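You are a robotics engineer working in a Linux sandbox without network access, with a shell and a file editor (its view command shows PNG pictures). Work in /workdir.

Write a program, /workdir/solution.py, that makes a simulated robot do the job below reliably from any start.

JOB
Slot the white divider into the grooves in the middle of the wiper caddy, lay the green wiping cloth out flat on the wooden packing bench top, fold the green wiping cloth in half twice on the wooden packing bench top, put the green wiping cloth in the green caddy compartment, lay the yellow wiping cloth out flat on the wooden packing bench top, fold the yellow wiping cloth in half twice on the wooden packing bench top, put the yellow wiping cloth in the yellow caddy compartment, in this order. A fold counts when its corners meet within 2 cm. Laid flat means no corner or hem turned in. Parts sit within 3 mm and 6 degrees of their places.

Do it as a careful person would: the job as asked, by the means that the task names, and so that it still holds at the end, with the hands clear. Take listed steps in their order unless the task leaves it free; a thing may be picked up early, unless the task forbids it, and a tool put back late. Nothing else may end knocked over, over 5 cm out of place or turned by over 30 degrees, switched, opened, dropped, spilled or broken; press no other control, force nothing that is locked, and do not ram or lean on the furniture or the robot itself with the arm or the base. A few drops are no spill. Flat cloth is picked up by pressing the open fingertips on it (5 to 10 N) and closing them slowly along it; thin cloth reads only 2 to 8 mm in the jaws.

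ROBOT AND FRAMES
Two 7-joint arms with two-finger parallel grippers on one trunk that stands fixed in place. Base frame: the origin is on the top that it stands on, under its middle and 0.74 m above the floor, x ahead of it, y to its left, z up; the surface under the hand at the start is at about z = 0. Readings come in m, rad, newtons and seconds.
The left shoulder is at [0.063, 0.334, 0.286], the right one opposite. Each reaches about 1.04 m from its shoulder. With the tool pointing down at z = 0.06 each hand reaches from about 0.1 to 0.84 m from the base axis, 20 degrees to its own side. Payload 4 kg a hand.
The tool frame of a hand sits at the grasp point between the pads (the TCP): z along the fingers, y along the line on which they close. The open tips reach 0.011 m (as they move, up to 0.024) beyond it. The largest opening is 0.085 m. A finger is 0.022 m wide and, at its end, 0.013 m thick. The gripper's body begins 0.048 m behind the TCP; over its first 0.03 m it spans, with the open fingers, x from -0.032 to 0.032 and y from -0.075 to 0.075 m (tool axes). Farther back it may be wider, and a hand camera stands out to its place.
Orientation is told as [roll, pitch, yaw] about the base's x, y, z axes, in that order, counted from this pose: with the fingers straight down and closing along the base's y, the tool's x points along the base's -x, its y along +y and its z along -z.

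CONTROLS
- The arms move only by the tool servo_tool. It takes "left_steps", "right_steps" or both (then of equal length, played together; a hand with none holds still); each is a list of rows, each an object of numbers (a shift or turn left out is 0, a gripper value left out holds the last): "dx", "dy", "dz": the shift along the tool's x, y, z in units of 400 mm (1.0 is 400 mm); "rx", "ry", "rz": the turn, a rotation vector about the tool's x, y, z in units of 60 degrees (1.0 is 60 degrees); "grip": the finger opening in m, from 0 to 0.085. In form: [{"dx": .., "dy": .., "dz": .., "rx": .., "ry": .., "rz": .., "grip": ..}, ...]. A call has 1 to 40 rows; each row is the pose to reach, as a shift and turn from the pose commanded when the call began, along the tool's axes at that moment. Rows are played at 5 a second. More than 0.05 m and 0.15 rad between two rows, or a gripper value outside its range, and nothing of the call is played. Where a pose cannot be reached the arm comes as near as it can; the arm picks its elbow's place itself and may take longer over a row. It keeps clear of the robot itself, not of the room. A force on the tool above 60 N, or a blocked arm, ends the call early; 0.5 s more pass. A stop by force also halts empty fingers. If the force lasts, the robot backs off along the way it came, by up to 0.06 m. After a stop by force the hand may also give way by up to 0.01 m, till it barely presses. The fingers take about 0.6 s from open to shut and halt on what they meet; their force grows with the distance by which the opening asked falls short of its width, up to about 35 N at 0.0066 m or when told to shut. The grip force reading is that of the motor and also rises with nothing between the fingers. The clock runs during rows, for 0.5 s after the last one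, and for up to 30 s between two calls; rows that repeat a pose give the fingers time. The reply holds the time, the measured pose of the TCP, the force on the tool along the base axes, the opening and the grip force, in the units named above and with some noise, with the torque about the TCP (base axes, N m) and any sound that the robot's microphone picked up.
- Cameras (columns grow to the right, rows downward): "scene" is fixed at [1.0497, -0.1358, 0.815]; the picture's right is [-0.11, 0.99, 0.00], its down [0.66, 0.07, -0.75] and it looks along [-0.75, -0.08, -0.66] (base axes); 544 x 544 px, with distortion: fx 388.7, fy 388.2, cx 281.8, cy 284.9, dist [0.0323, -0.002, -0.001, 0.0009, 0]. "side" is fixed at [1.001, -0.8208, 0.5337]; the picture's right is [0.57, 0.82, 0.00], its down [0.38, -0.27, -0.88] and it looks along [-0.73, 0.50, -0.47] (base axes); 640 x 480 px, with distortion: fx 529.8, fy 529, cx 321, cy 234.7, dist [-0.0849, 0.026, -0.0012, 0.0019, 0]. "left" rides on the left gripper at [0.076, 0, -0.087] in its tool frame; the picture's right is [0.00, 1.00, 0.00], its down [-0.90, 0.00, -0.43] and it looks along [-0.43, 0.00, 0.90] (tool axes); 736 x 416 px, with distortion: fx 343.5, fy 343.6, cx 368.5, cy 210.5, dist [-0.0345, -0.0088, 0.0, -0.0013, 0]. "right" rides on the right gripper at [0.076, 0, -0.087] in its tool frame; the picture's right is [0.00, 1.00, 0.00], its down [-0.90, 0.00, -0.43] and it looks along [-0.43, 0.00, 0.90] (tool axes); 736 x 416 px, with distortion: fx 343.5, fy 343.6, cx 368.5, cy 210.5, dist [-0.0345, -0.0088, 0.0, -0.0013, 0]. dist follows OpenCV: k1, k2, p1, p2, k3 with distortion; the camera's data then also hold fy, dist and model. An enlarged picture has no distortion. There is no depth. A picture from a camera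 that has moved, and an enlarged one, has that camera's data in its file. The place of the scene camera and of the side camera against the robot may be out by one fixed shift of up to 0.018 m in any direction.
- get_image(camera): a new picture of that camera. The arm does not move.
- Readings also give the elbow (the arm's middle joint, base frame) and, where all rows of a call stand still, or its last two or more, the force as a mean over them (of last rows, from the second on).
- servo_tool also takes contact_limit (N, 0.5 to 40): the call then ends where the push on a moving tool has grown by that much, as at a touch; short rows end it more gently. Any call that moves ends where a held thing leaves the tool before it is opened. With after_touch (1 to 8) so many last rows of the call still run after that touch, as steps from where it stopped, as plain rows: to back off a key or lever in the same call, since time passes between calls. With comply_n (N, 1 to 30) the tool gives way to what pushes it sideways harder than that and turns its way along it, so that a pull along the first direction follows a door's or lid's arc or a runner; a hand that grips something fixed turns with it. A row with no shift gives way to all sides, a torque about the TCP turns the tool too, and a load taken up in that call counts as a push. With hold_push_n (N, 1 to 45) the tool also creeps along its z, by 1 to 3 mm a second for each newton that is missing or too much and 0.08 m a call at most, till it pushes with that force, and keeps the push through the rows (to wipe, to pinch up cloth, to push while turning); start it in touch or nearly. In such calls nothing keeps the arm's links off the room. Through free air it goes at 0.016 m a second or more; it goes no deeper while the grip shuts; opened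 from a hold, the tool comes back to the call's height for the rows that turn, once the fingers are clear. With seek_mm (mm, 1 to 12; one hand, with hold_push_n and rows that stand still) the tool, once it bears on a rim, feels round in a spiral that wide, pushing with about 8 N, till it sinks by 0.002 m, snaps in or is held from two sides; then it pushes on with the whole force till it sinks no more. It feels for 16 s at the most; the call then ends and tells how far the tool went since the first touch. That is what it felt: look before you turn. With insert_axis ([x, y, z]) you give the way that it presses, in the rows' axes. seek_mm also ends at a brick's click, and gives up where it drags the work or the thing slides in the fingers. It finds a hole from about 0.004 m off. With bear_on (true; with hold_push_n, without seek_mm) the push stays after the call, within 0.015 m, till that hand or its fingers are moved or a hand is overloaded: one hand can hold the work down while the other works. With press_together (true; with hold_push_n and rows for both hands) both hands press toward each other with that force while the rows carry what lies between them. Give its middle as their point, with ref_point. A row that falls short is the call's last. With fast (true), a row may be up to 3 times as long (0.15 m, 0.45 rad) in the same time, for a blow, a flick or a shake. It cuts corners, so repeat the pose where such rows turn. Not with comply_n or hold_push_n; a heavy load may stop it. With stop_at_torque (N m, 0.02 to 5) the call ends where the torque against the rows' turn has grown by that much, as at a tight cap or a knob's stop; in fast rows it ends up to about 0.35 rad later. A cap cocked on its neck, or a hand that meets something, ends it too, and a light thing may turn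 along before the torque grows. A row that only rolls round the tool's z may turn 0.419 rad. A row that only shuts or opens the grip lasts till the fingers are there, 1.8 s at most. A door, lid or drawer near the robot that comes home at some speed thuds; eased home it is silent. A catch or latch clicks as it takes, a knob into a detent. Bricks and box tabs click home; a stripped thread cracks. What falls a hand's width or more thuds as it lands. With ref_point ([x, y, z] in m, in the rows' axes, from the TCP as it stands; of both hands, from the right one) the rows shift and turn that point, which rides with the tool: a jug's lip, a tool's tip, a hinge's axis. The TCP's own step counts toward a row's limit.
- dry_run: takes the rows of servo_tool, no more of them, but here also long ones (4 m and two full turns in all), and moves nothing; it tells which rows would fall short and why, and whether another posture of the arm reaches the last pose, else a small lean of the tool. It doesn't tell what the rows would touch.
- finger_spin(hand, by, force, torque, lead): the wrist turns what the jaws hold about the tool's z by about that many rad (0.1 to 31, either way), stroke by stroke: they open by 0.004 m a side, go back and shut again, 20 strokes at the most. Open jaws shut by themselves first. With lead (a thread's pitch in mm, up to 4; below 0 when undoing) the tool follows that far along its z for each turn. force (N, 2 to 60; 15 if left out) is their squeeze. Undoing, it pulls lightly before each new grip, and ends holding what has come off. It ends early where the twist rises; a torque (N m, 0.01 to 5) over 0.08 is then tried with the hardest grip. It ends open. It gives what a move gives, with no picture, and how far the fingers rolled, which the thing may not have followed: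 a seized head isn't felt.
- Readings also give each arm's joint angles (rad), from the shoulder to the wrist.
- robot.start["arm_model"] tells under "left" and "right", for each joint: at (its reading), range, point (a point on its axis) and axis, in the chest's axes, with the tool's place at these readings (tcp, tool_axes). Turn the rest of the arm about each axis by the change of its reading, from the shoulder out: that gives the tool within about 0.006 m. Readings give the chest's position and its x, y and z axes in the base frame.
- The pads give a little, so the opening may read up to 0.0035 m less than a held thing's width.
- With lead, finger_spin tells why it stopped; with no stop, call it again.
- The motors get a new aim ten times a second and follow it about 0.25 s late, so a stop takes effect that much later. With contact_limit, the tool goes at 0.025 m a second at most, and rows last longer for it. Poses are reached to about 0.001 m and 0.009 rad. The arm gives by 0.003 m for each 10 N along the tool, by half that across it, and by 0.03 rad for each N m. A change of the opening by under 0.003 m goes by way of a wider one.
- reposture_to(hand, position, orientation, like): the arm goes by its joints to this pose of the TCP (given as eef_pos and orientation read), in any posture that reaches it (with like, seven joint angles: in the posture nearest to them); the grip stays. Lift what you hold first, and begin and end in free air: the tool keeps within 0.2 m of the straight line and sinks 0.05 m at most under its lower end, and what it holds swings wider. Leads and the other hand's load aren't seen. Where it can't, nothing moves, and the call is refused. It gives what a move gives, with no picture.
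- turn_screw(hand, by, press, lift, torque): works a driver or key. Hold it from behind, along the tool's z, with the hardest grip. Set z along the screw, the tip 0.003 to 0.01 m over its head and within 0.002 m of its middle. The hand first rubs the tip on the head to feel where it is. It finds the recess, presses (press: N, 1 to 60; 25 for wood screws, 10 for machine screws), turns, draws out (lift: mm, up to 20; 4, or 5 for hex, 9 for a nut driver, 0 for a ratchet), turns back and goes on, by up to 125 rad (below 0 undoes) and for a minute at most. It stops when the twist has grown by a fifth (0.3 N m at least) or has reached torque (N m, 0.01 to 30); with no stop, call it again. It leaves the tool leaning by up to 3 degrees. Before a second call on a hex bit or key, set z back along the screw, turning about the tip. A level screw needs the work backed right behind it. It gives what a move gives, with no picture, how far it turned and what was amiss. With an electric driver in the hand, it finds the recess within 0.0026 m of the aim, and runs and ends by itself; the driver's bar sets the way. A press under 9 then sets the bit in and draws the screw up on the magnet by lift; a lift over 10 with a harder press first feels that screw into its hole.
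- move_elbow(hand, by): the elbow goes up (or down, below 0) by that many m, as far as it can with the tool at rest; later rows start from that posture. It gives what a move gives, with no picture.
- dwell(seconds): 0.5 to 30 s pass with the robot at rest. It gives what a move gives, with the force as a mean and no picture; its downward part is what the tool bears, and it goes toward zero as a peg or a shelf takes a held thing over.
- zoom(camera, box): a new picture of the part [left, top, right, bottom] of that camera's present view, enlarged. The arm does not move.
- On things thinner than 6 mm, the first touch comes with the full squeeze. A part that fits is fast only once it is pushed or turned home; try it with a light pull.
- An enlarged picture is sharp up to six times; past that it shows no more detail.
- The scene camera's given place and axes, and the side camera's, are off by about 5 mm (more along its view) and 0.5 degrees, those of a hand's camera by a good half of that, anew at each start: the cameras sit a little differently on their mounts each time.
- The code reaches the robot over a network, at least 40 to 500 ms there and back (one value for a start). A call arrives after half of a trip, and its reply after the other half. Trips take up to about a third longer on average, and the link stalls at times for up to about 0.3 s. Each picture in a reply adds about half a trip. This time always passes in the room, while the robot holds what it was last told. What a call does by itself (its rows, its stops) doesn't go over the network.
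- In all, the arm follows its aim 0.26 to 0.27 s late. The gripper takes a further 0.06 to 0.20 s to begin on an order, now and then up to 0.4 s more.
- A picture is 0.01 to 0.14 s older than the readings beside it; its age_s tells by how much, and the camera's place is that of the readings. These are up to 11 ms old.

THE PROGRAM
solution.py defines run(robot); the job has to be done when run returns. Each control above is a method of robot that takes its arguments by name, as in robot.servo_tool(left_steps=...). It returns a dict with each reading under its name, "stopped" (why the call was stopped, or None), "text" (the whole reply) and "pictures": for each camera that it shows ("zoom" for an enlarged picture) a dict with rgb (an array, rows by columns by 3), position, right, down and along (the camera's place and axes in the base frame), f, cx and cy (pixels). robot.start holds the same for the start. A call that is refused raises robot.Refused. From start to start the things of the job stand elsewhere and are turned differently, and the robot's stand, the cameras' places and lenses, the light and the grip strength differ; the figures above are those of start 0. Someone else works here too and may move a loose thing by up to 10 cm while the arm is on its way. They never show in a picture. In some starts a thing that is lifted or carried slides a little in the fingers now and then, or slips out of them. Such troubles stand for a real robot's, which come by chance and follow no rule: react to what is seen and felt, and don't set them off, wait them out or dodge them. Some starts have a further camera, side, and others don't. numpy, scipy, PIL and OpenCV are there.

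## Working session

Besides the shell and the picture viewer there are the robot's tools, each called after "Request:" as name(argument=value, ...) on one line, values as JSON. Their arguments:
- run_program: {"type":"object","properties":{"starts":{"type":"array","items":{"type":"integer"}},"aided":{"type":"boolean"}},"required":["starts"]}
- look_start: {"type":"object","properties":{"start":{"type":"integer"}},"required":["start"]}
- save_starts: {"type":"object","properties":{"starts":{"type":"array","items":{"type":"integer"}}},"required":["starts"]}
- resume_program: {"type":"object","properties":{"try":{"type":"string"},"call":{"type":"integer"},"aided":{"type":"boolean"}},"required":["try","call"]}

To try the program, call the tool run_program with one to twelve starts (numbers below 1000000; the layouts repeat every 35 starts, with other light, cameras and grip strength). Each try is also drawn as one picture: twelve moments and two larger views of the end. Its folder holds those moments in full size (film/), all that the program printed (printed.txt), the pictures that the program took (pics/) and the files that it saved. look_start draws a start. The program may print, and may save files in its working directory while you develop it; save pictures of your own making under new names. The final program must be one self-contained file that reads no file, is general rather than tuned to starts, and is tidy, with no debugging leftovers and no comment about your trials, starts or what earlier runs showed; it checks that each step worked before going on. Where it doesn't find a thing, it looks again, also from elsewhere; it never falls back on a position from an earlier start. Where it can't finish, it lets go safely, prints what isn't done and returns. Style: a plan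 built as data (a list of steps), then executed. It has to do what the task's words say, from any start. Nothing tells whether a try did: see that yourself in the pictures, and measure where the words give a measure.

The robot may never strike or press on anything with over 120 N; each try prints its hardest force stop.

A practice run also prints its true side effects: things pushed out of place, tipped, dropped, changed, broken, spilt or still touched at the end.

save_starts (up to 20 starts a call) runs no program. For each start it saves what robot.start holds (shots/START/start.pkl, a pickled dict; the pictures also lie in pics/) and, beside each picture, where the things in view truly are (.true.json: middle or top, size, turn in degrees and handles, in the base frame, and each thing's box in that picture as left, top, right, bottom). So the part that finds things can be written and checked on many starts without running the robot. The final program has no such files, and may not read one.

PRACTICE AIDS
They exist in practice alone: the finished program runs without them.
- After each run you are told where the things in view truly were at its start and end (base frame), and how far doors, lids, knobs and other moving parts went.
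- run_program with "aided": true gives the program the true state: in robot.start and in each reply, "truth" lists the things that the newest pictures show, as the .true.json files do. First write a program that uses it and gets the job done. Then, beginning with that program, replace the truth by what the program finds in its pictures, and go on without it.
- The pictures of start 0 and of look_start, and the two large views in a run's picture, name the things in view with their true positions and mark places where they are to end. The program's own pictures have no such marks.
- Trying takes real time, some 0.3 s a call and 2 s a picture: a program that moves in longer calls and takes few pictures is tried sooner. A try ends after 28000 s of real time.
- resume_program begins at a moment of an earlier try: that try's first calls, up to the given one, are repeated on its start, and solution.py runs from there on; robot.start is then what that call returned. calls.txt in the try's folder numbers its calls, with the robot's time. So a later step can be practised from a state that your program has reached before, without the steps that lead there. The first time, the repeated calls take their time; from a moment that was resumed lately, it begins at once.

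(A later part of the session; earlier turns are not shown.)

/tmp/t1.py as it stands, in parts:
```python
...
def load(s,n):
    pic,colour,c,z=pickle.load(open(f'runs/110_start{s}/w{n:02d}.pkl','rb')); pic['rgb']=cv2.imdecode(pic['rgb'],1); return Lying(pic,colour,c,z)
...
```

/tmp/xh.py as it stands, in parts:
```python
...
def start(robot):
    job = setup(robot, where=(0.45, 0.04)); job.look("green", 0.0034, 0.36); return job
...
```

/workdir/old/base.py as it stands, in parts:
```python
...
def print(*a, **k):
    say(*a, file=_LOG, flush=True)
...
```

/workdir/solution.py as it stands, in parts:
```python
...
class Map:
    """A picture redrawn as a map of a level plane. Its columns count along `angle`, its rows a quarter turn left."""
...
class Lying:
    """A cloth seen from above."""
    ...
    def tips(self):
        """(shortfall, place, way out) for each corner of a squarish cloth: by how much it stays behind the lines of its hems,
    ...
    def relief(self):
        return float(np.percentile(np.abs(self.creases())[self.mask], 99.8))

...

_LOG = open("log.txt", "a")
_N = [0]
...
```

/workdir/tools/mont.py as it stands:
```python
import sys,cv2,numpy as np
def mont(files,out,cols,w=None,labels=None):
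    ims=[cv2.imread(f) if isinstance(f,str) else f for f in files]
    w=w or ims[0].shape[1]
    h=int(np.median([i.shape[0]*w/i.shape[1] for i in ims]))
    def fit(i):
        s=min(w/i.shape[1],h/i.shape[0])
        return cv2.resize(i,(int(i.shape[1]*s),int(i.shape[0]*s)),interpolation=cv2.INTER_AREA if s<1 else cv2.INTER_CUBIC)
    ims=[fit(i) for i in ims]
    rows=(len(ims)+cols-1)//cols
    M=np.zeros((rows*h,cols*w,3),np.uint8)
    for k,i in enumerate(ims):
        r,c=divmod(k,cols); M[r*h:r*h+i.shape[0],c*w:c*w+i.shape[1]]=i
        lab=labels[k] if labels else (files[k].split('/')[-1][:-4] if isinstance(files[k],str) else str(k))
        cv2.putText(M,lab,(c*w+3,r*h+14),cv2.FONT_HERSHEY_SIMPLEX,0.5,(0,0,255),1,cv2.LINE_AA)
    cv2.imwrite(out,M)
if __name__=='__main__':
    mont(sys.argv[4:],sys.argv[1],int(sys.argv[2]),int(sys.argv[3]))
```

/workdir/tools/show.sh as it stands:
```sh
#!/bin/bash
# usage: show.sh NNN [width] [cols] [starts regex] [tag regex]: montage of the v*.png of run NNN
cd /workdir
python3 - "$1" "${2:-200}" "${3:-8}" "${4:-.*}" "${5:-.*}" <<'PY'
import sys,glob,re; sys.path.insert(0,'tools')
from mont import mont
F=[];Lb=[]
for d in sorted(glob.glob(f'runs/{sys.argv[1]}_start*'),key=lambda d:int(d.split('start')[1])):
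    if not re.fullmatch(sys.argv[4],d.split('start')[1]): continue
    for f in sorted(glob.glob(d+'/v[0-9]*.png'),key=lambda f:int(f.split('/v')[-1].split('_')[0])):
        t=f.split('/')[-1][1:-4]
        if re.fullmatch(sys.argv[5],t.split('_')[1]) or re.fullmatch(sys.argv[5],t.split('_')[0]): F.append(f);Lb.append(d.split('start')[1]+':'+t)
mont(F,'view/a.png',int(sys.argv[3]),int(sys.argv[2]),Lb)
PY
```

```bash
cd /workdir; tail -12 runs/113_start257/log.txt | cut -c1-220; grep -B4 -A2 "fell short" runs/113_start247/log.txt runs/113_start256/log.txt | cut -c18-240; grep divider runs/113_start257/log.txt | grep -v "STEP\|FAIL"; grep -h '  !' runs/113*/log.txt | grep -v "left the tool\|stopped in" | cut -c1-170 | head -40; tail -22 runs/113_start257/calls.txt | head -14 | tr '\n' ';'
cat > /tmp/t5.py <<'E'
import sys,glob,re; sys.path.insert(0,'tools')
from mont import mont
F=[];L=[]
for d in sorted(glob.glob(f'runs/{sys.argv[1]}_start*')):
    log=open(d+'/log.txt').read().split('\n')
    for i,l in enumerate(log):
        if 'FAILED' in l and 'FOLD 2' in log[i-1]:
            n=int(log[i-2].split()[2]); s=d.split('start')[1]
            fs=sorted(glob.glob(d+'/v*.png'),key=lambda f:int(f.split('/v')[-1].split('_')[0]))
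            num=lambda f:int(f.split('/v')[-1].split('_')[0])
            for f in fs:
                if num(f) in (n-2,n-1,n+1): F.append(f); L.append(s+':'+f.split('/')[-1][1:-4])
mont(F,'view/a.png',6,330,L)
E
python3 /tmp/t5.py 113
```

```text
    _run(robot)
    ~~~~^^^^^^^
  File "solution.py", line 1278, in run
    action(job, *arguments)
    ~~~~~~^^^^^^^^^^^^^^^^^
  File "solution.py", line 1018, in lay_flat
    view = self.look(colour)
  File "solution.py", line 1355, in _limited
    if time.time() - _T0 > LIMIT * 60: raise SystemError("dev time limit")
                                       ^^^^^^^^^^^^^^^^^^^^^^^^^^^^^^^^^^^
SystemError: dev time limit

/log.txt-[921] look 32 y area 0.948 at [0.402, 0.178] flaws [1.4, 2.4, 3.5, 3.8] hems [3.1] box [0.257, 0.278] misfit [0.012, 0.007] relief 0.22
/log.txt-[921] RELAY cost 3.944 span 0.164 turn -1.736 way -1.0
/log.txt-[928]   !left p=[0.401, 0.071, 0.113] miss=0.106 0.07 f=[0.3, 0.2, -0.3] gap=0.0424 q=[0.62, 0.46, -0.11, 1.89, 0.19, 0.75, -1.05] None
/log.txt-[928]   !right p=[0.521, 0.085, 0.101] miss=0.093 0.01 f=[-0.1, -0.2, -0.7] gap=0.0413 q=[0.7, 1.08, 0.08, 0.68, -0.16, 1.58, -0.44] None
/log.txt:[928] TROUBLE an arm fell short of its pose
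/log.txt-[929]   !left p=[0.401, 0.071, 0.116] miss=0.034 0.00 f=[0.1, 0.4, -0.1] gap=0.0424 q=[0.62, 0.45, -0.12, 1.88, 0.18, 0.76, -1.04] None
/log.txt-[938] look 33 y area 0.948 at [0.402, 0.178] flaws [1.5, 2.4, 3.6, 4.1] hems [3.2] box [0.257, 0.279] misfit [0.012, 0.008] relief 0.23

/log.txt-[421] look 17 y area 0.423 at [0.345, 0.196] flaws [1.8, 5.3, 8.9, 10.4] hems [7.4] box [0.228, 0.182] misfit [0.071, 0.1] relief 0.80
/log.txt-[421] RELAY cost 9.434 span 0.225 turn -1.873 way 1.0
/log.txt-[426]   !left p=[0.209, 0.187, 0.119] miss=0.110 0.08 f=[-0.2, 0.5, 0.3] gap=0.042 q=[0.53, 0.19, 0.1, 2.35, -0.29, 0.82, -0.67] None
/log.txt-[426]   !right p=[0.405, 0.177, 0.125] miss=0.140 0.03 f=[-0.5, -0.3, -0.1] gap=0.0425 q=[0.97, 0.86, 0.0, 1.05, 0.0, 1.24, -0.55] None
/log.txt:[426] TROUBLE an arm fell short of its pose
/log.txt-[438] settle left [-0.2, 0.5, 0.5, 1.2, -0.2, 1.6, 0.0] [-0.5, 0.4, 0.0, 1.2, 0.0, 1.5, 0.0] [-0.4, 0.4, 0.1, 1.2, -0.0, 1.5, -0.1]
/log.txt-[444] settle left [1.3, 0.2, 0.7, 1.4, 0.1, 1.7, -2.2] [0.7, 0.2, 0.0, 1.4, 0.0, 1.5, -2.2] [0.8, 0.2, 0.1, 1.4, 0.2, 1.7, -2.3]
[34] divider [0.4433, 0.4471, 5.2182, 0.2296, 0.0578]
[80] divider [0.4446, 0.4474, 5.2493, 0.2263, 0.0579]
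[121] divider [0.4329, 0.4495, 5.2625, 0.2459, 0.0619]
[164] divider [0.4328, 0.4494, 5.2296, 0.2459, 0.062]
[206] divider [0.38, 0.1332, 32.035, 0.1788, 0.0162]
[928]   !left p=[0.401, 0.071, 0.113] miss=0.106 0.07 f=[0.3, 0.2, -0.3] gap=0.0424 q=[0.62, 0.46, -0.11, 1.89, 0.19, 0.75, -1.05] None
[928]   !right p=[0.521, 0.085, 0.101] miss=0.093 0.01 f=[-0.1, -0.2, -0.7] gap=0.0413 q=[0.7, 1.08, 0.08, 0.68, -0.16, 1.58, -0.44] None
[929]   !left p=[0.401, 0.071, 0.116] miss=0.034 0.00 f=[0.1, 0.4, -0.1] gap=0.0424 q=[0.62, 0.45, -0.12, 1.88, 0.18, 0.76, -1.04] None
[26]   !right p=[0.343, 0.254, 0.275] miss=0.014 0.03 f=[-0.3, 0.5, -0.4] gap=0.085 q=[0.7, 0.86, -1.04, 0.9, 0.69, 1.44, 0.1] None
[140]   !right p=[0.596, 0.144, 0.292] miss=0.012 0.00 f=[-0.1, 0.0, -0.3] gap=0.0024 q=[0.48, 0.86, -0.45, 0.64, 0.13, 1.39, 0.84] None
[426]   !left p=[0.209, 0.187, 0.119] miss=0.110 0.08 f=[-0.2, 0.5, 0.3] gap=0.042 q=[0.53, 0.19, 0.1, 2.35, -0.29, 0.82, -0.67] None
[426]   !right p=[0.405, 0.177, 0.125] miss=0.140 0.03 f=[-0.5, -0.3, -0.1] gap=0.0425 q=[0.97, 0.86, 0.0, 1.05, 0.0, 1.24, -0.55] None
[351]   !left p=[0.289, 0.233, 0.004] miss=0.015 0.01 f=[-1.6, -0.4, 8.8] gap=0.0208 q=[2.67, -0.66, 2.63, 2.54, 0.13, 0.07, 1.58] None
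[351]   !right p=[0.287, 0.148, 0.005] miss=0.015 0.01 f=[0.0, 1.2, 6.1] gap=0.0215 q=[1.05, 0.74, 0.03, 1.9, -0.64, 0.28, -1.87] None
[1239]   !right p=[0.565, 0.026, 0.42] miss=0.168 0.10 f=[0.0, -0.5, 0.5] gap=0.0028 q=[3.06, -0.69, 1.66, 1.06, 0.87, 1.46, -0.07] None
[1242]   !right p=[0.566, 0.027, 0.42] miss=0.167 0.10 f=[-0.1, 0.7, -1.0] gap=0.0028 q=[3.06, -0.7, 1.65, 1.06, 0.89, 1.47, -0.08] None
[23]   !right p=[0.339, 0.256, 0.275] miss=0.013 0.02 f=[-0.1, 0.4, 0.1] gap=0.0853 q=[0.71, 0.85, -1.0, 0.91, 0.66, 1.42, 0.11] None
462 1189.2 s servo_tool;463 1193.6 s servo_tool;464 1193.7 s zoom;465 1198.5 s servo_tool;466 1198.6 s zoom;467 1200.9 s reposture_to;468 1206.4 s servo_tool;469 1208.2 s servo_tool;470 1216.2 s servo_tool;471 1217.2 s servo_tool;472 1222.9 s servo_tool;473 1224.3 s servo_tool;474 1232.6 s servo_tool;475 1233.8 s servo_tool;
```

View /workdir/view/a.png

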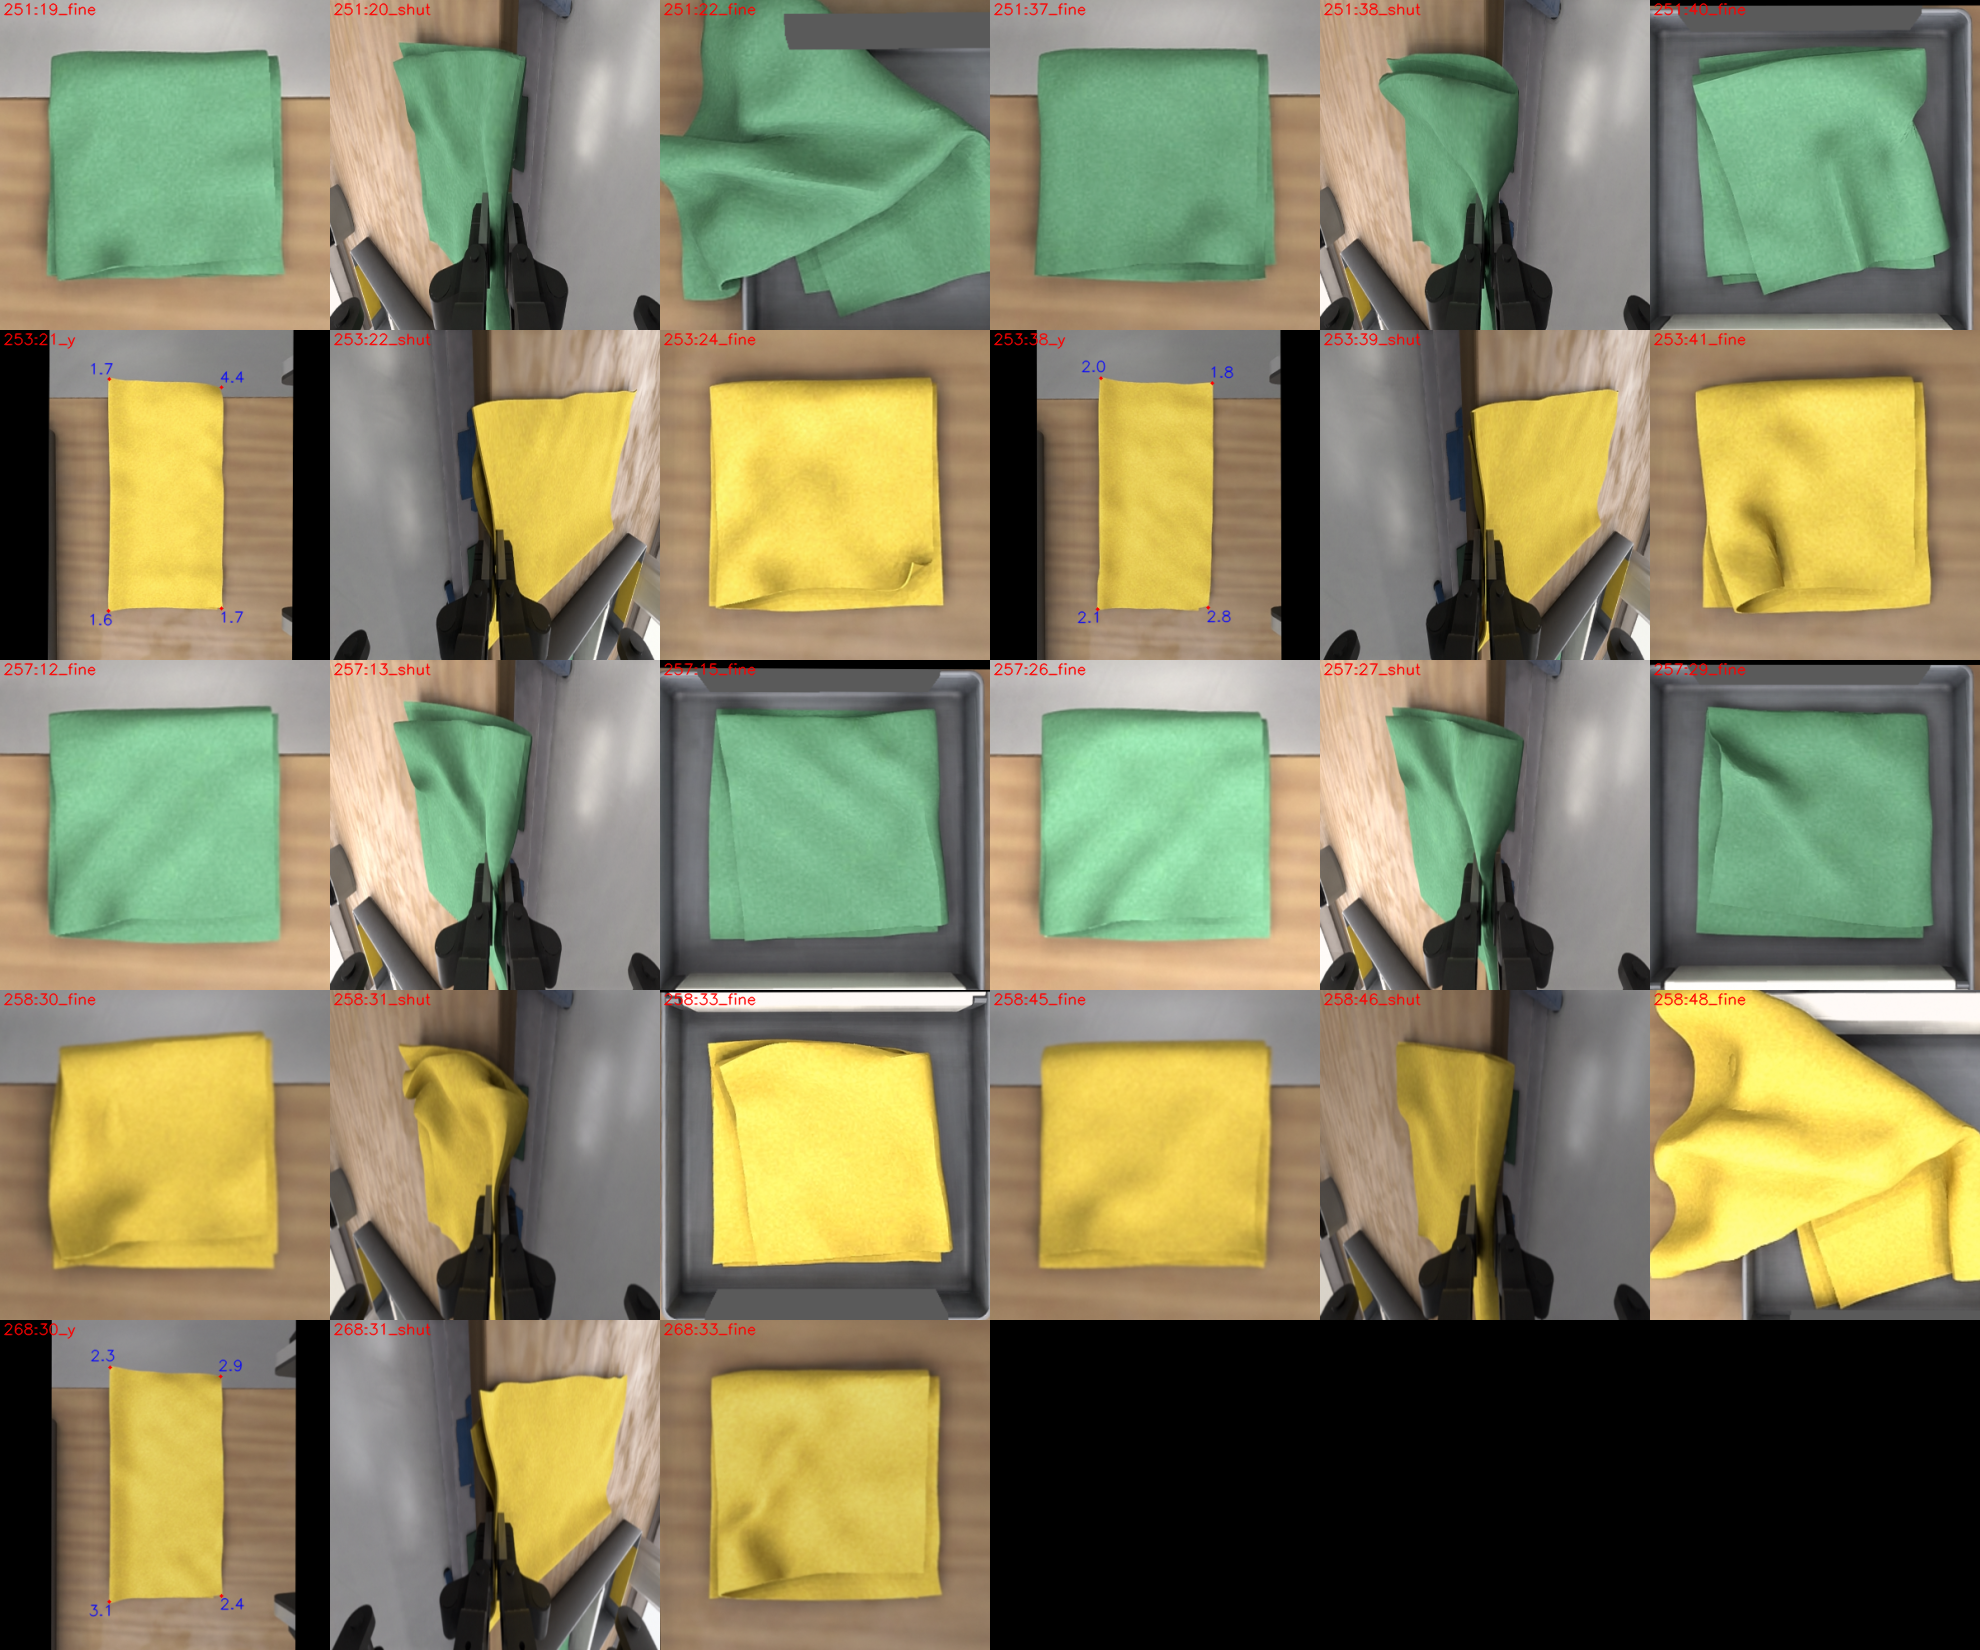

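```bash
cd /workdir; grep -A12 "1194\] STEP lay the yellow" runs/113_start257/log.txt | cut -c1-200; tail -14 runs/113_start257/calls.txt | tr '\n' ';'; echo; grep -h "PICK" -A2 runs/113*/log.txt | grep pinch | awk '{print $4,$5,$6}' | sort | tr '\n' ' '; echo; grep -h settle runs/113*/log.txt | awk '{print $3}' | sort | uniq -c;  grep -h "settle right" runs/113*/log.txt | cut -c1-130 | head -30; grep -h inside runs/113_start25[1578]/log.txt; ls runs/113_start257/pics | head -24 | tr '\n' ' '; python3 - <<'E'
import pickle,glob
s=pickle.load(open(glob.glob('/workdir/shots/*/start.pkl')[0],'rb'))
for h in ('left','right'): print([j['range'] for j in s['arm_model'][h]['joints']] if 'joints' in s['arm_model'][h] else s['arm_model'][h])
E
```

```text
[1194] STEP lay the yellow cloth out flat
[1201] settle right [0.7, -0.8, 1.1, 1.5, 0.7, 1.8, 0.6] [-1.5, 0.1, 0.0, 1.5, 0.0, 1.5, 0.4] [0.5, -0.7, 1.0, 1.5, 0.6, 1.8, 0.6]
[1201] look 53 y area 0.304 at [0.16, -0.702] flaws [2.8, 3.1, 5.5, 6.6] hems [17.2] box [0.198, 0.148] misfit [0.058, 0.028] relief 0.99
[1201] PICK flaw 1.993 right
[1217] pinch [('r', [0.12, -0.649, 0.004], [0.011, -0.005], 0.0076)]
[1239]   !right p=[0.565, 0.026, 0.42] miss=0.168 0.10 f=[0.0, -0.5, 0.5] gap=0.0028 q=[3.06, -0.69, 1.66, 1.06, 0.87, 1.46, -0.07] None
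[1239] TROUBLE an arm fell short of its pose
[1242]   !right p=[0.566, 0.027, 0.42] miss=0.167 0.10 f=[-0.1, 0.7, -1.0] gap=0.0028 q=[3.06, -0.7, 1.65, 1.06, 0.89, 1.47, -0.08] None
[1252] settle right [3.1, -0.7, 1.7, 1.1, 0.9, 1.5, -0.1] [0.6, 0.4, 0.0, 1.1, 0.0, 1.7, 0.0] [0.3, 0.4, -0.4, 1.0, 0.1, 1.3, 0.3]
Traceback (most recent call last):
  File "solution.py", line 1331, in run
    _run(robot)
    ~~~~^^^^^^^
470 1216.2 s servo_tool;471 1217.2 s servo_tool;472 1222.9 s servo_tool;473 1224.3 s servo_tool;474 1232.6 s servo_tool;475 1233.8 s servo_tool;476 1238.7 s servo_tool;477 1239.5 s servo_tool;478 1240.3 s servo_tool;479 1241.1 s servo_tool;480 1241.9 s servo_tool;481 1243.2 s servo_tool;482 1244.0 s servo_tool;483 1251.7 s reposture_to;
[0.072, -0.65, 0.004], [0.076, -0.127, 0.002], [0.076, -0.553, 0.004], [0.105, -0.631, 0.003], [0.108, -0.522, 0.007], [0.114, -0.669, 0.004], [0.117, -0.625, 0.003], [0.12, -0.649, 0.004], [0.122, -0.672, 0.003], [0.15, -0.153, 0.006], [0.202, -0.622, 0.002], [0.246, -0.085, 0.008], [0.25, 0.267, 0.003], [0.251, 0.034, 0.005], [0.262, 0.182, 0.005], [0.299, 0.152, 0.002], [0.303, -0.675, 0.002], [0.309, -0.56, 0.002], [0.309, 0.178, 0.003], [0.326, 0.115, 0.004], [0.333, 0.279, 0.003], [0.361, -0.509, 0.002], [0.364, 0.18, 0.004], [0.37, -0.684, 0.005], [0.393, -0.564, 0.002], [0.414, -0.642, 0.005], [0.416, 0.077, 0.004], [0.443, -0.089, 0.008], [0.445, -0.088, 0.008], [0.448, -0.087, 0.007], [0.452, 0.058, 0.004], [0.454, -0.036, 0.008], [0.459, -0.618, 0.002], [0.471, -0.676, 0.002], [0.485, -0.582, 0.002], [0.535, -0.708, 0.003], pinch missed the 
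    134 left
     40 right
[40] settle right [0.4, 0.4, 0.8, 1.4, -0.2, 1.5, 1.0] [-0.1, 0.3, 0.0, 1.4, 0.0, 1.4, 0.9] [-0.0, 0.3, 0.2, 1.4, -0.1, 1.5, 0.8]
[190] settle right [0.2, 0.3, 0.5, 1.4, -0.1, 1.5, 0.9] [-0.1, 0.3, 0.0, 1.4, 0.0, 1.5, 0.8] [-0.0, 0.3, 0.1, 1.4, -0.0, 1.5, 0.7]
[571] settle right [0.7, -0.7, 1.2, 1.5, 0.6, 1.7, 0.7] [-1.5, 0.1, 0.0, 1.5, 0.0, 1.5, 0.6] [-2.0, 0.2, -0.5, 1.4, -0.1, 1.6, 1.4
[68] settle right [-0.4, -0.0, 0.6, 1.6, -0.2, 1.4, 1.0] [-1.0, 0.0, 0.0, 1.6, 0.0, 1.5, 0.9] [-0.4, -0.0, 0.6, 1.6, -0.2, 1.4, 1.
[303] settle right [0.6, -0.7, 1.0, 1.6, 0.6, 1.9, 0.4] [-1.4, -0.1, 0.0, 1.6, 0.0, 1.6, 0.2] [-0.4, -0.1, 0.8, 1.6, 0.1, 1.6, 1.2
[350] settle right [0.4, 0.3, 0.7, 1.4, -0.2, 1.5, 0.9] [-0.1, 0.3, 0.0, 1.4, 0.0, 1.4, 0.9] [0.0, 0.3, 0.2, 1.4, -0.1, 1.5, 0.8]
[84] settle right [-0.5, 0.1, 0.6, 1.5, -0.3, 1.4, 1.0] [-0.9, 0.1, 0.0, 1.5, 0.0, 1.5, 1.0] [-1.0, 0.1, -0.1, 1.5, -0.2, 1.4, 0.9
[356] settle right [0.7, -0.7, 1.3, 1.4, 0.6, 1.7, 0.7] [-1.5, 0.2, 0.0, 1.4, 0.0, 1.5, 0.6] [-1.6, 0.2, -0.1, 1.4, -0.2, 1.6, 1.5
[112] settle right [0.3, 0.3, 0.6, 1.4, -0.2, 1.5, 0.9] [-0.1, 0.3, 0.0, 1.4, 0.0, 1.4, 0.9] [-0.1, 0.3, 0.1, 1.4, -0.0, 1.5, 0.7]
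[664] settle right [0.4, 0.3, -0.6, 1.4, 0.3, 1.4, -1.0] [0.8, 0.2, 0.0, 1.4, 0.0, 1.6, -0.9] [0.8, 0.2, -0.0, 1.4, 0.2, 1.4, -0.8
[39] settle right [0.2, 0.3, 0.5, 1.4, -0.2, 1.5, 0.9] [-0.1, 0.3, 0.0, 1.4, 0.0, 1.5, 0.8] [-0.0, 0.3, 0.1, 1.4, -0.0, 1.5, 0.7]
[502] settle right [0.7, -0.7, 1.2, 1.4, 0.6, 1.8, 0.7] [-1.4, 0.1, 0.0, 1.4, 0.0, 1.6, 0.5] [-1.5, 0.1, -0.0, 1.4, -0.1, 1.6, 1.4
[40] settle right [0.7, 0.9, -1.0, 0.9, 0.7, 1.4, 0.1] [1.1, 0.7, 0.0, 0.9, 0.0, 1.6, 0.2] [1.0, 0.7, -0.1, 0.9, -0.0, 1.3, 0.4]
[121] settle right [0.9, 0.8, -0.6, 0.8, 0.3, 1.4, 0.3] [1.1, 0.7, 0.0, 0.8, 0.0, 1.6, 0.4] [1.1, 0.7, 0.1, 0.9, -0.2, 1.4, 0.6]
[128] settle right [0.2, 0.3, 0.5, 1.4, -0.2, 1.5, 0.9] [-0.1, 0.3, 0.0, 1.4, 0.0, 1.5, 0.8] [-0.0, 0.3, 0.1, 1.4, -0.0, 1.5, 0.7]
[904] settle right [0.6, 0.0, -0.5, 1.6, 0.2, 1.4, -1.1] [1.1, -0.0, 0.0, 1.6, 0.0, 1.5, -1.1] [0.6, 0.0, -0.5, 1.6, 0.2, 1.4, -1.
[941] settle right [0.5, 0.5, -0.9, 1.8, 0.5, 1.1, -0.2] [1.1, 0.4, 0.0, 1.8, 0.0, 1.0, -0.0] [1.0, 0.4, -0.2, 1.8, 0.1, 1.0, 0.2]
[1059] settle right [0.2, 0.3, 0.5, 1.4, -0.2, 1.5, 0.9] [-0.1, 0.3, 0.0, 1.4, 0.0, 1.5, 0.8] [-0.1, 0.3, 0.1, 1.4, -0.0, 1.5, 0.7
[25] settle right [0.9, 0.0, 0.5, 1.9, -0.3, 1.1, 1.3] [0.4, 0.0, 0.0, 1.9, 0.0, 1.2, 1.2] [0.3, 0.0, -0.1, 1.9, -0.2, 1.1, 1.3]
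[563] settle right [0.8, -0.8, 1.2, 1.4, 0.7, 1.8, 0.6] [-1.5, 0.2, 0.0, 1.4, 0.0, 1.6, 0.5] [-1.5, 0.2, -0.1, 1.3, -0.1, 1.6, 1.5
[74] settle right [-0.6, 0.3, 0.6, 1.2, -0.4, 1.5, 1.2] [-1.0, 0.3, 0.0, 1.2, 0.0, 1.6, 1.2] [-1.0, 0.3, 0.0, 1.2, -0.2, 1.5, 1.0]
[627] settle right [0.7, -0.7, 1.1, 1.5, 0.6, 1.8, 0.6] [-1.5, 0.1, 0.0, 1.5, 0.0, 1.6, 0.4] [-1.4, 0.1, 0.0, 1.5, -0.2, 1.6, 1.5]
[69] settle right [-0.5, 0.2, 0.6, 1.4, -0.3, 1.5, 1.1] [-0.9, 0.2, 0.0, 1.4, 0.0, 1.6, 1.0] [-0.9, 0.2, -0.0, 1.4, -0.2, 1.4, 0.9
[371] settle right [0.6, -0.8, 0.9, 1.6, 0.6, 1.9, 0.4] [-1.4, -0.1, 0.0, 1.6, 0.0, 1.6, 0.2] [-0.4, -0.2, 0.8, 1.7, 0.1, 1.6, 1.2
[421] settle right [0.4, 0.3, 0.7, 1.4, -0.2, 1.5, 0.9] [-0.1, 0.3, 0.0, 1.4, 0.0, 1.4, 0.9] [0.0, 0.3, 0.2, 1.4, -0.1, 1.5, 0.8]
[75] settle right [0.3, 0.3, 0.6, 1.4, -0.2, 1.5, 0.9] [-0.1, 0.3, 0.0, 1.4, 0.0, 1.4, 0.9] [-0.0, 0.3, 0.1, 1.4, -0.0, 1.5, 0.7]
[240] settle right [-0.5, 0.3, 0.7, 1.3, -0.4, 1.5, 1.1] [-1.0, 0.3, 0.0, 1.3, 0.0, 1.6, 1.1] [-1.0, 0.3, -0.1, 1.3, -0.2, 1.5, 0.
[1201] settle right [0.7, -0.8, 1.1, 1.5, 0.7, 1.8, 0.6] [-1.5, 0.1, 0.0, 1.5, 0.0, 1.5, 0.4] [0.5, -0.7, 1.0, 1.5, 0.6, 1.8, 0.6]
[1252] settle right [3.1, -0.7, 1.7, 1.1, 0.9, 1.5, -0.1] [0.6, 0.4, 0.0, 1.1, 0.0, 1.7, 0.0] [0.3, 0.4, -0.4, 1.0, 0.1, 1.3, 0.3]
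[28] settle right [1.6, -0.0, 1.2, 1.9, -0.2, 1.2, 1.3] [0.4, 0.0, 0.0, 1.9, 0.0, 1.2, 1.2] [1.7, -0.0, 1.3, 1.9, -0.2, 1.2, 1.3]
[620] inside 0.0094 35.5 [0.3, 0.2, 0.9]
[998] inside 0.0029 43.8 [-0.9, -0.1, 2.6]
[608] inside 0.0092 22.2 [0.2, -0.1, 0.6]
[906] inside 0.0048 22.2 [-0.7, 0.3, 0.6]
[514] inside 0.0032 24.3 [-0.2, -1.1, 2.3]
[761] inside 0.0091 21.1 [0.3, 0.9, 0.0]
[1187] inside 0.005 24.9 [0.5, -0.8, 1.0]
[330] inside 0.0043 21.5 [0.9, -0.1, 1.0]
[634] inside 0.0031 21.8 [0.2, 0.1, 0.0]
[933] inside 0.009 21.1 [-0.1, 0.7, 0.0]
000_left.json 000_left.png 000_right.json 000_right.png 000_scene.json 000_scene.png 000_side.json 000_side.png 004_left.json 004_left.png 005_right.json 005_right.png 008_left.json 008_left.png 012_left.json 012_left.png 015_right.json 015_right.png 017_left.json 017_left.png 021_left.json 021_left.png 029_left.json 029_left.png {'at': [0.4016, 0.69586, -1.10951, 1.13918, 0.61226, 1.63607, 1.78704], 'range': [[-3.05433, 3.05433], [-2.19911, 2.19911], [-3.05433, 3.05433], [0.03491, 2.53073], [-3.05433, 3.05433], [-2.04204, 2.04204], [-3.05433, 3.05433]], 'point': [[0.06, 0.33, -0.1283], [0.0621, 0.3349, 0.0], [0.1887, 0.2881, 0.1615], [0.3077, 0.2345, 0.3266], [0.3473, 0.0304, 0.3432], [0.3699, -0.0729, 0.3498], [0.3695, -0.0724, 0.1823]], 'axis': [[0.0, 0.0, -1.0], [0.3909, 0.9204, 0.0], [0.59, -0.2506, 0.7675], [0.8066, 0.1411, -0.574], [0.2146, -0.9747, 0.062], [0.9766, 0.215, -0.0005], [-0.0012, 0.0031, -1.0]], 'slides': [False, False, False, False, False, False, False], 'tcp': [0.3693, -0.072, 0.0403], 'tool_axes': [[-1.0, -0.0004, 0.0012], [-0.0004, 1.0, 0.0031], [-0.0012, 0.0031, -1.0]]}
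{'at': [0.0014, 0.44977, 0.7114, 1.45019, -0.29514, 1.35001, -2.41641], 'range': [[-3.05433, 3.05433], [-2.19911, 2.19911], [-3.05433, 3.05433], [0.03491, 2.53073], [-3.05433, 3.05433], [-2.04204, 2.04204], [-3.05433, 3.05433]], 'point': [[0.06, -0.33, -0.1283], [0.06, -0.3354, 0.0], [0.1515, -0.3416, 0.1895], [0.2467, -0.3367, 0.3771], [0.4026, -0.4667, 0.3298], [0.4801, -0.5351, 0.3066], [0.4803, -0.535, 0.1392]], 'axis': [[0.0, 0.0, 1.0], [-0.0014, 1.0, 0.0], [-0.4347, -0.0006, -0.9006], [0.5869, 0.7583, -0.2838], [-0.7304, 0.6471, 0.2186], [0.6632, 0.7485, 0.0], [-0.0002, 0.0002, 1.0]], 'slides': [False, False, False, False, False, False, False], 'tcp': [0.4803, -0.5351, -0.0029], 'tool_axes': [[-1.0, -0.0001, -0.0002], [-0.0001, 1.0, -0.0002], [0.0002, -0.0002, -1.0]]}
```

```bash
cd /workdir; cat > /tmp/t6.py <<'E'
import sys,glob,re
for d in sorted(glob.glob(f'runs/{sys.argv[1]}_start*')):
    on=False; out=''
    for l in open(d+'/log.txt'):
        m=re.match(r'\[(\d+)\] (.*)',l)
        if not m: continue
        t,x=int(m[1]),m[2]
        if x.startswith('STEP'):
            if on: print(d[-3:],t-t0,out)
            on='lay the' in x; t0=t; out=''
        elif on:
            if x.startswith('look'): w=x.split(); out+=f' {w[1]}:{float(w[4])*100:.0f}'
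            elif x.startswith('PICK'): out+='P'
            elif x.startswith('RELAY'): out+='R' if x.endswith('-1.0') else 'O'
            elif x.startswith('IRON'): out+='s' if ' 0.028 ' in x else 'c'
            elif x.startswith('TROUBLE'): out+='!'
    if on: print(d[-3:],'..',out)
E
python3 /tmp/t6.py 113; tools/show.sh 113 220 9 '247|254|252' '[gy]'
```

```text
247 213  1:29P 2:31R 3:50O 4:97R 5:95s 6:98
247 91  8:52R! 9:50R 10:100
247 552  21:26P 22:52O! 23:53R 24:66O 25:88R 26:98c 27:99c 28:99c 29:100c 30:98R 31:92c 32:95R! 33:95R 34:96c 35:97s 36:100R 37:99R 38:101
249 135  1:32P 2:33O 3:81R 4:102
249 377  15:28P 16:33P 17:33R! 18:35R 19:64O! 20:68O 21:92R 22:99c 23:100c 24:100c 25:100c 26:100R 27:103c 28:103
250 148  1:30P 2:54R 3:70O 4:98c 5:98
250 196  16:26P 17:39R 18:61R 19:85R 20:103
251 337  1:29P 2:38O 3:64R! 4:55R 5:82R 6:88R 7:91c 8:94R 9:97c 10:98
251 254  23:40P! 24:38P 25:37P 26:42R 27:51O 28:91R 29:94s 30:101
251 ..  41:27P 42:40O 43:55R
252 275  1:42P 2:46R 3:58O 4:76R 5:87R 6:94c 7:97c 8:100
252 159  19:26P 20:42P 21:46R 22:102
253 124  1:43R 2:92R 3:98R 4:99
253 165  15:26P 16:37R 17:46O 18:77R 19:100
253 370  25:27R 26:43O! 27:42R 28:69R 29:100c 30:101c 31:101c 32:101c 33:101R! 34:46R 35:70R 36:99
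253 ..  42:26R
254 382  1:26P 2:50R 3:39O 4:44R 5:44R 6:45P 7:47R 8:60O 9:93R 10:98
254 190  21:23P 22:34P 23:51O 24:66R 25:100c 26:100
255 171  1:26P 2:28O 3:54R 4:63R 5:98
255 225  6:38R 7:50R 8:48R 9:83R 10:96c 11:98R 12:101
255 189  23:26P 24:48O 25:62R 26:77R 27:99c 28:102
256 185  1:41P 2:51R 3:53O 4:55R 5:97
256 214  16:30P 17:42O! 18:42R 19:66R 20:94s 21:98c 22:100c 23:100
257 179  1:22P 2:33P 3:35R 4:62R 5:100
257 131  16:27P 17:52O 18:78R 19:100
257 317  30:27P 31:55R 32:61R 33:95s 34:96c 35:96c 36:96c 37:96R! 38:96R! 39:96R! 40:89c 41:93s 42:98
257 ..  53:30P!
258 129  1:39P 2:57R 3:99R 4:101
258 193  18:32P 19:28P 20:38R 21:52O 22:95c 23:96
258 178  34:26P 35:60R! 36:38R 37:63O 38:99
258 ..  49:39P 50:34O 51:72R 52:98c 53:98c 54:99c 55:99c 56:99R
268 301  1:40R 2:73R 3:76R! 4:77R! 5:43R 6:65R 7:80R 8:95R 9:100
268 263  20:25P 21:34R 22:61R 23:49O! 24:48R 25:48O 26:86R 27:98s 28:101
268 ..  34:26R! 35:26O 36:25P 37:32R
```

View /workdir/view/a.png

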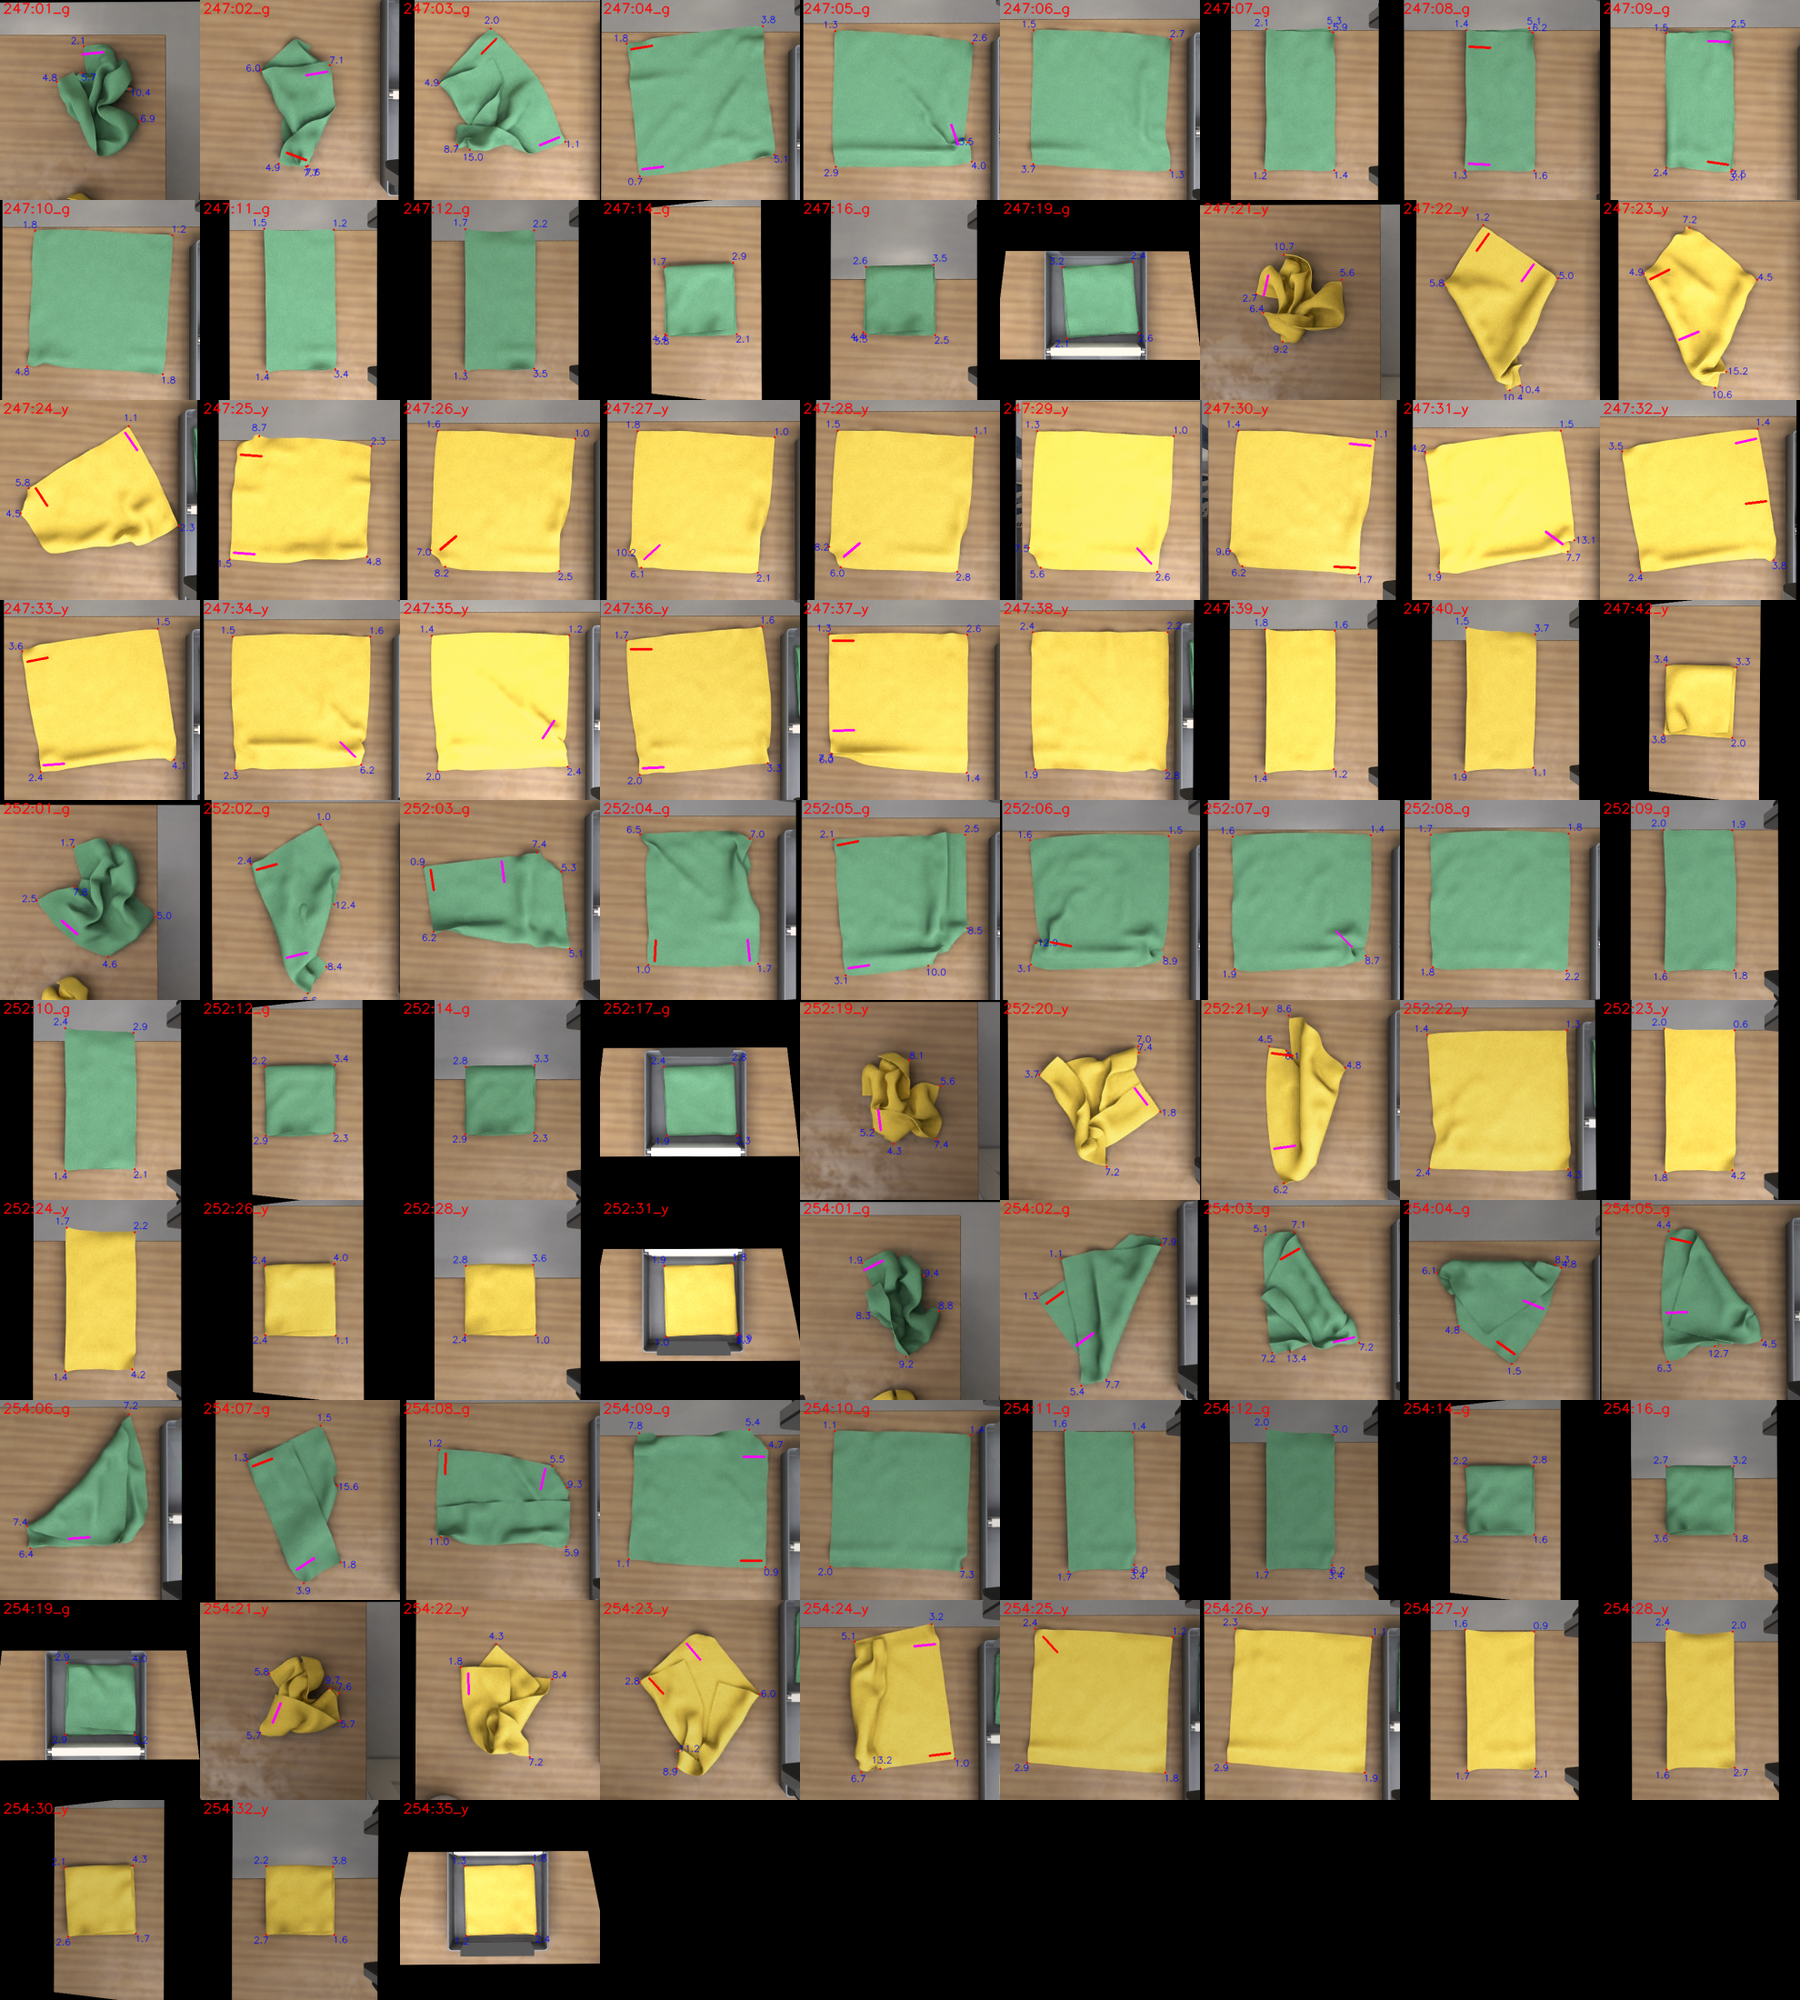

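```bash
cd /workdir; cat > /tmp/t3.py <<'E'
import pickle,sys,glob
exec(open('solution.py').read().split('_LOG = open')[0])
def load(s,n):
    pic,colour,c,z=pickle.load(open(f'runs/113_start{s}/w{n:02d}.pkl','rb')); pic['rgb']=cv2.imdecode(pic['rgb'],1); return Lying(pic,colour,c,z)
ims=[]
for s,ns in [('247',[26,27,28,29,30]),('249',[22,23,24,25,26]),('253',[29,30,31,32,33]),('257',[34,35,36,37,40]),('258',[52,53,54,55,56]),('249',[27]),('250',[4]),('251',[9]),('254',[25]),('255',[27])]:
  for n in ns:
    v=load(s,n); miss,tip,out=v.tips()[0]
    sm=np.ascontiguousarray(Map(v.pic,tip-0.012*out,0.002,0.036,0.0003).rgb[...,::-1].transpose(1,0,2)[::-1,::-1])[:240,:240].copy()
    cv2.putText(sm,f"{s}:{n} {miss*1000:.0f} r{v.relief():.2f}",(5,15),0,0.55,(0,0,255),1); ims.append(sm)
cv2.imwrite('view/a.png',np.vstack([np.hstack(ims[i:i+5]) for i in range(0,len(ims),5)]))
E
python3 /tmp/t3.py; grep -A1 IRON runs/113_start{247,249,253,258}/log.txt | grep -v '^--' | cut -d'[' -f2- | cut -c1-70 | paste - - | head -30
```

```text
280] IRON right [-0.94, -0.341] 0.028 0.058	288] spread [(-0.003, 4.9)]
799] IRON left [-0.652, 0.758] 0.004 0.052	806] spread [(-0.003, 7.1)]
810] IRON right [-0.662, 0.749] 0.004 0.052	820] spread [(-0.002, 4.2)]
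826] IRON right [-0.658, 0.753] 0.004 0.052	837] spread [(-0.001, 4.8)]
846] IRON right [-0.745, -0.667] 0.004 0.052	854] spread [(-0.002, 6.3)]
906] IRON right [-0.601, -0.799] 0.004 0.052	916] spread [(-0.002, 3.9)]
986] IRON right [-0.697, -0.717] 0.004 0.052	994] spread [(-0.002, 4.4)]
1000] IRON right [0.841, -0.541] 0.028 0.058	1008] spread [(-0.003, 4.7)]
581] IRON right [-0.968, -0.25] 0.004 0.052	588] spread [(-0.002, 6.1)]
592] IRON right [-0.968, -0.252] 0.004 0.052	600] spread [(-0.002, 3.8)]
604] IRON right [-0.968, -0.252] 0.004 0.052	612] spread [(-0.002, 4.5)]
617] IRON right [-0.969, -0.246] 0.004 0.052	624] spread [(-0.002, 5.4)]
663] IRON left [0.703, -0.711] 0.004 0.052	669] spread [(-0.002, 3.2)]
840] IRON left [-0.747, -0.665] 0.004 0.052	849] spread [(-0.002, 5.1)]
855] IRON left [-0.754, -0.657] 0.004 0.052	864] spread [(-0.001, 4.8)]
870] IRON left [-0.749, -0.662] 0.004 0.052	880] spread [(-0.002, 5.4)]
886] IRON left [-0.751, -0.661] 0.004 0.052	895] spread [(-0.002, 4.4)]
519] IRON left [0.586, -0.81] 0.004 0.052	526] spread [(-0.002, 4.2)]
1076] IRON right [-0.957, -0.29] 0.004 0.052	1084] spread [(-0.002, 2.0)]
1089] IRON right [-0.957, -0.291] 0.004 0.052	1096] spread [(-0.002, 3.7)]
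1101] IRON right [-0.951, -0.308] 0.004 0.052	1109] spread [(-0.002, 7.1)]
1114] IRON right [-0.952, -0.305] 0.004 0.052	1121] spread [(-0.002, 3.7)]
```

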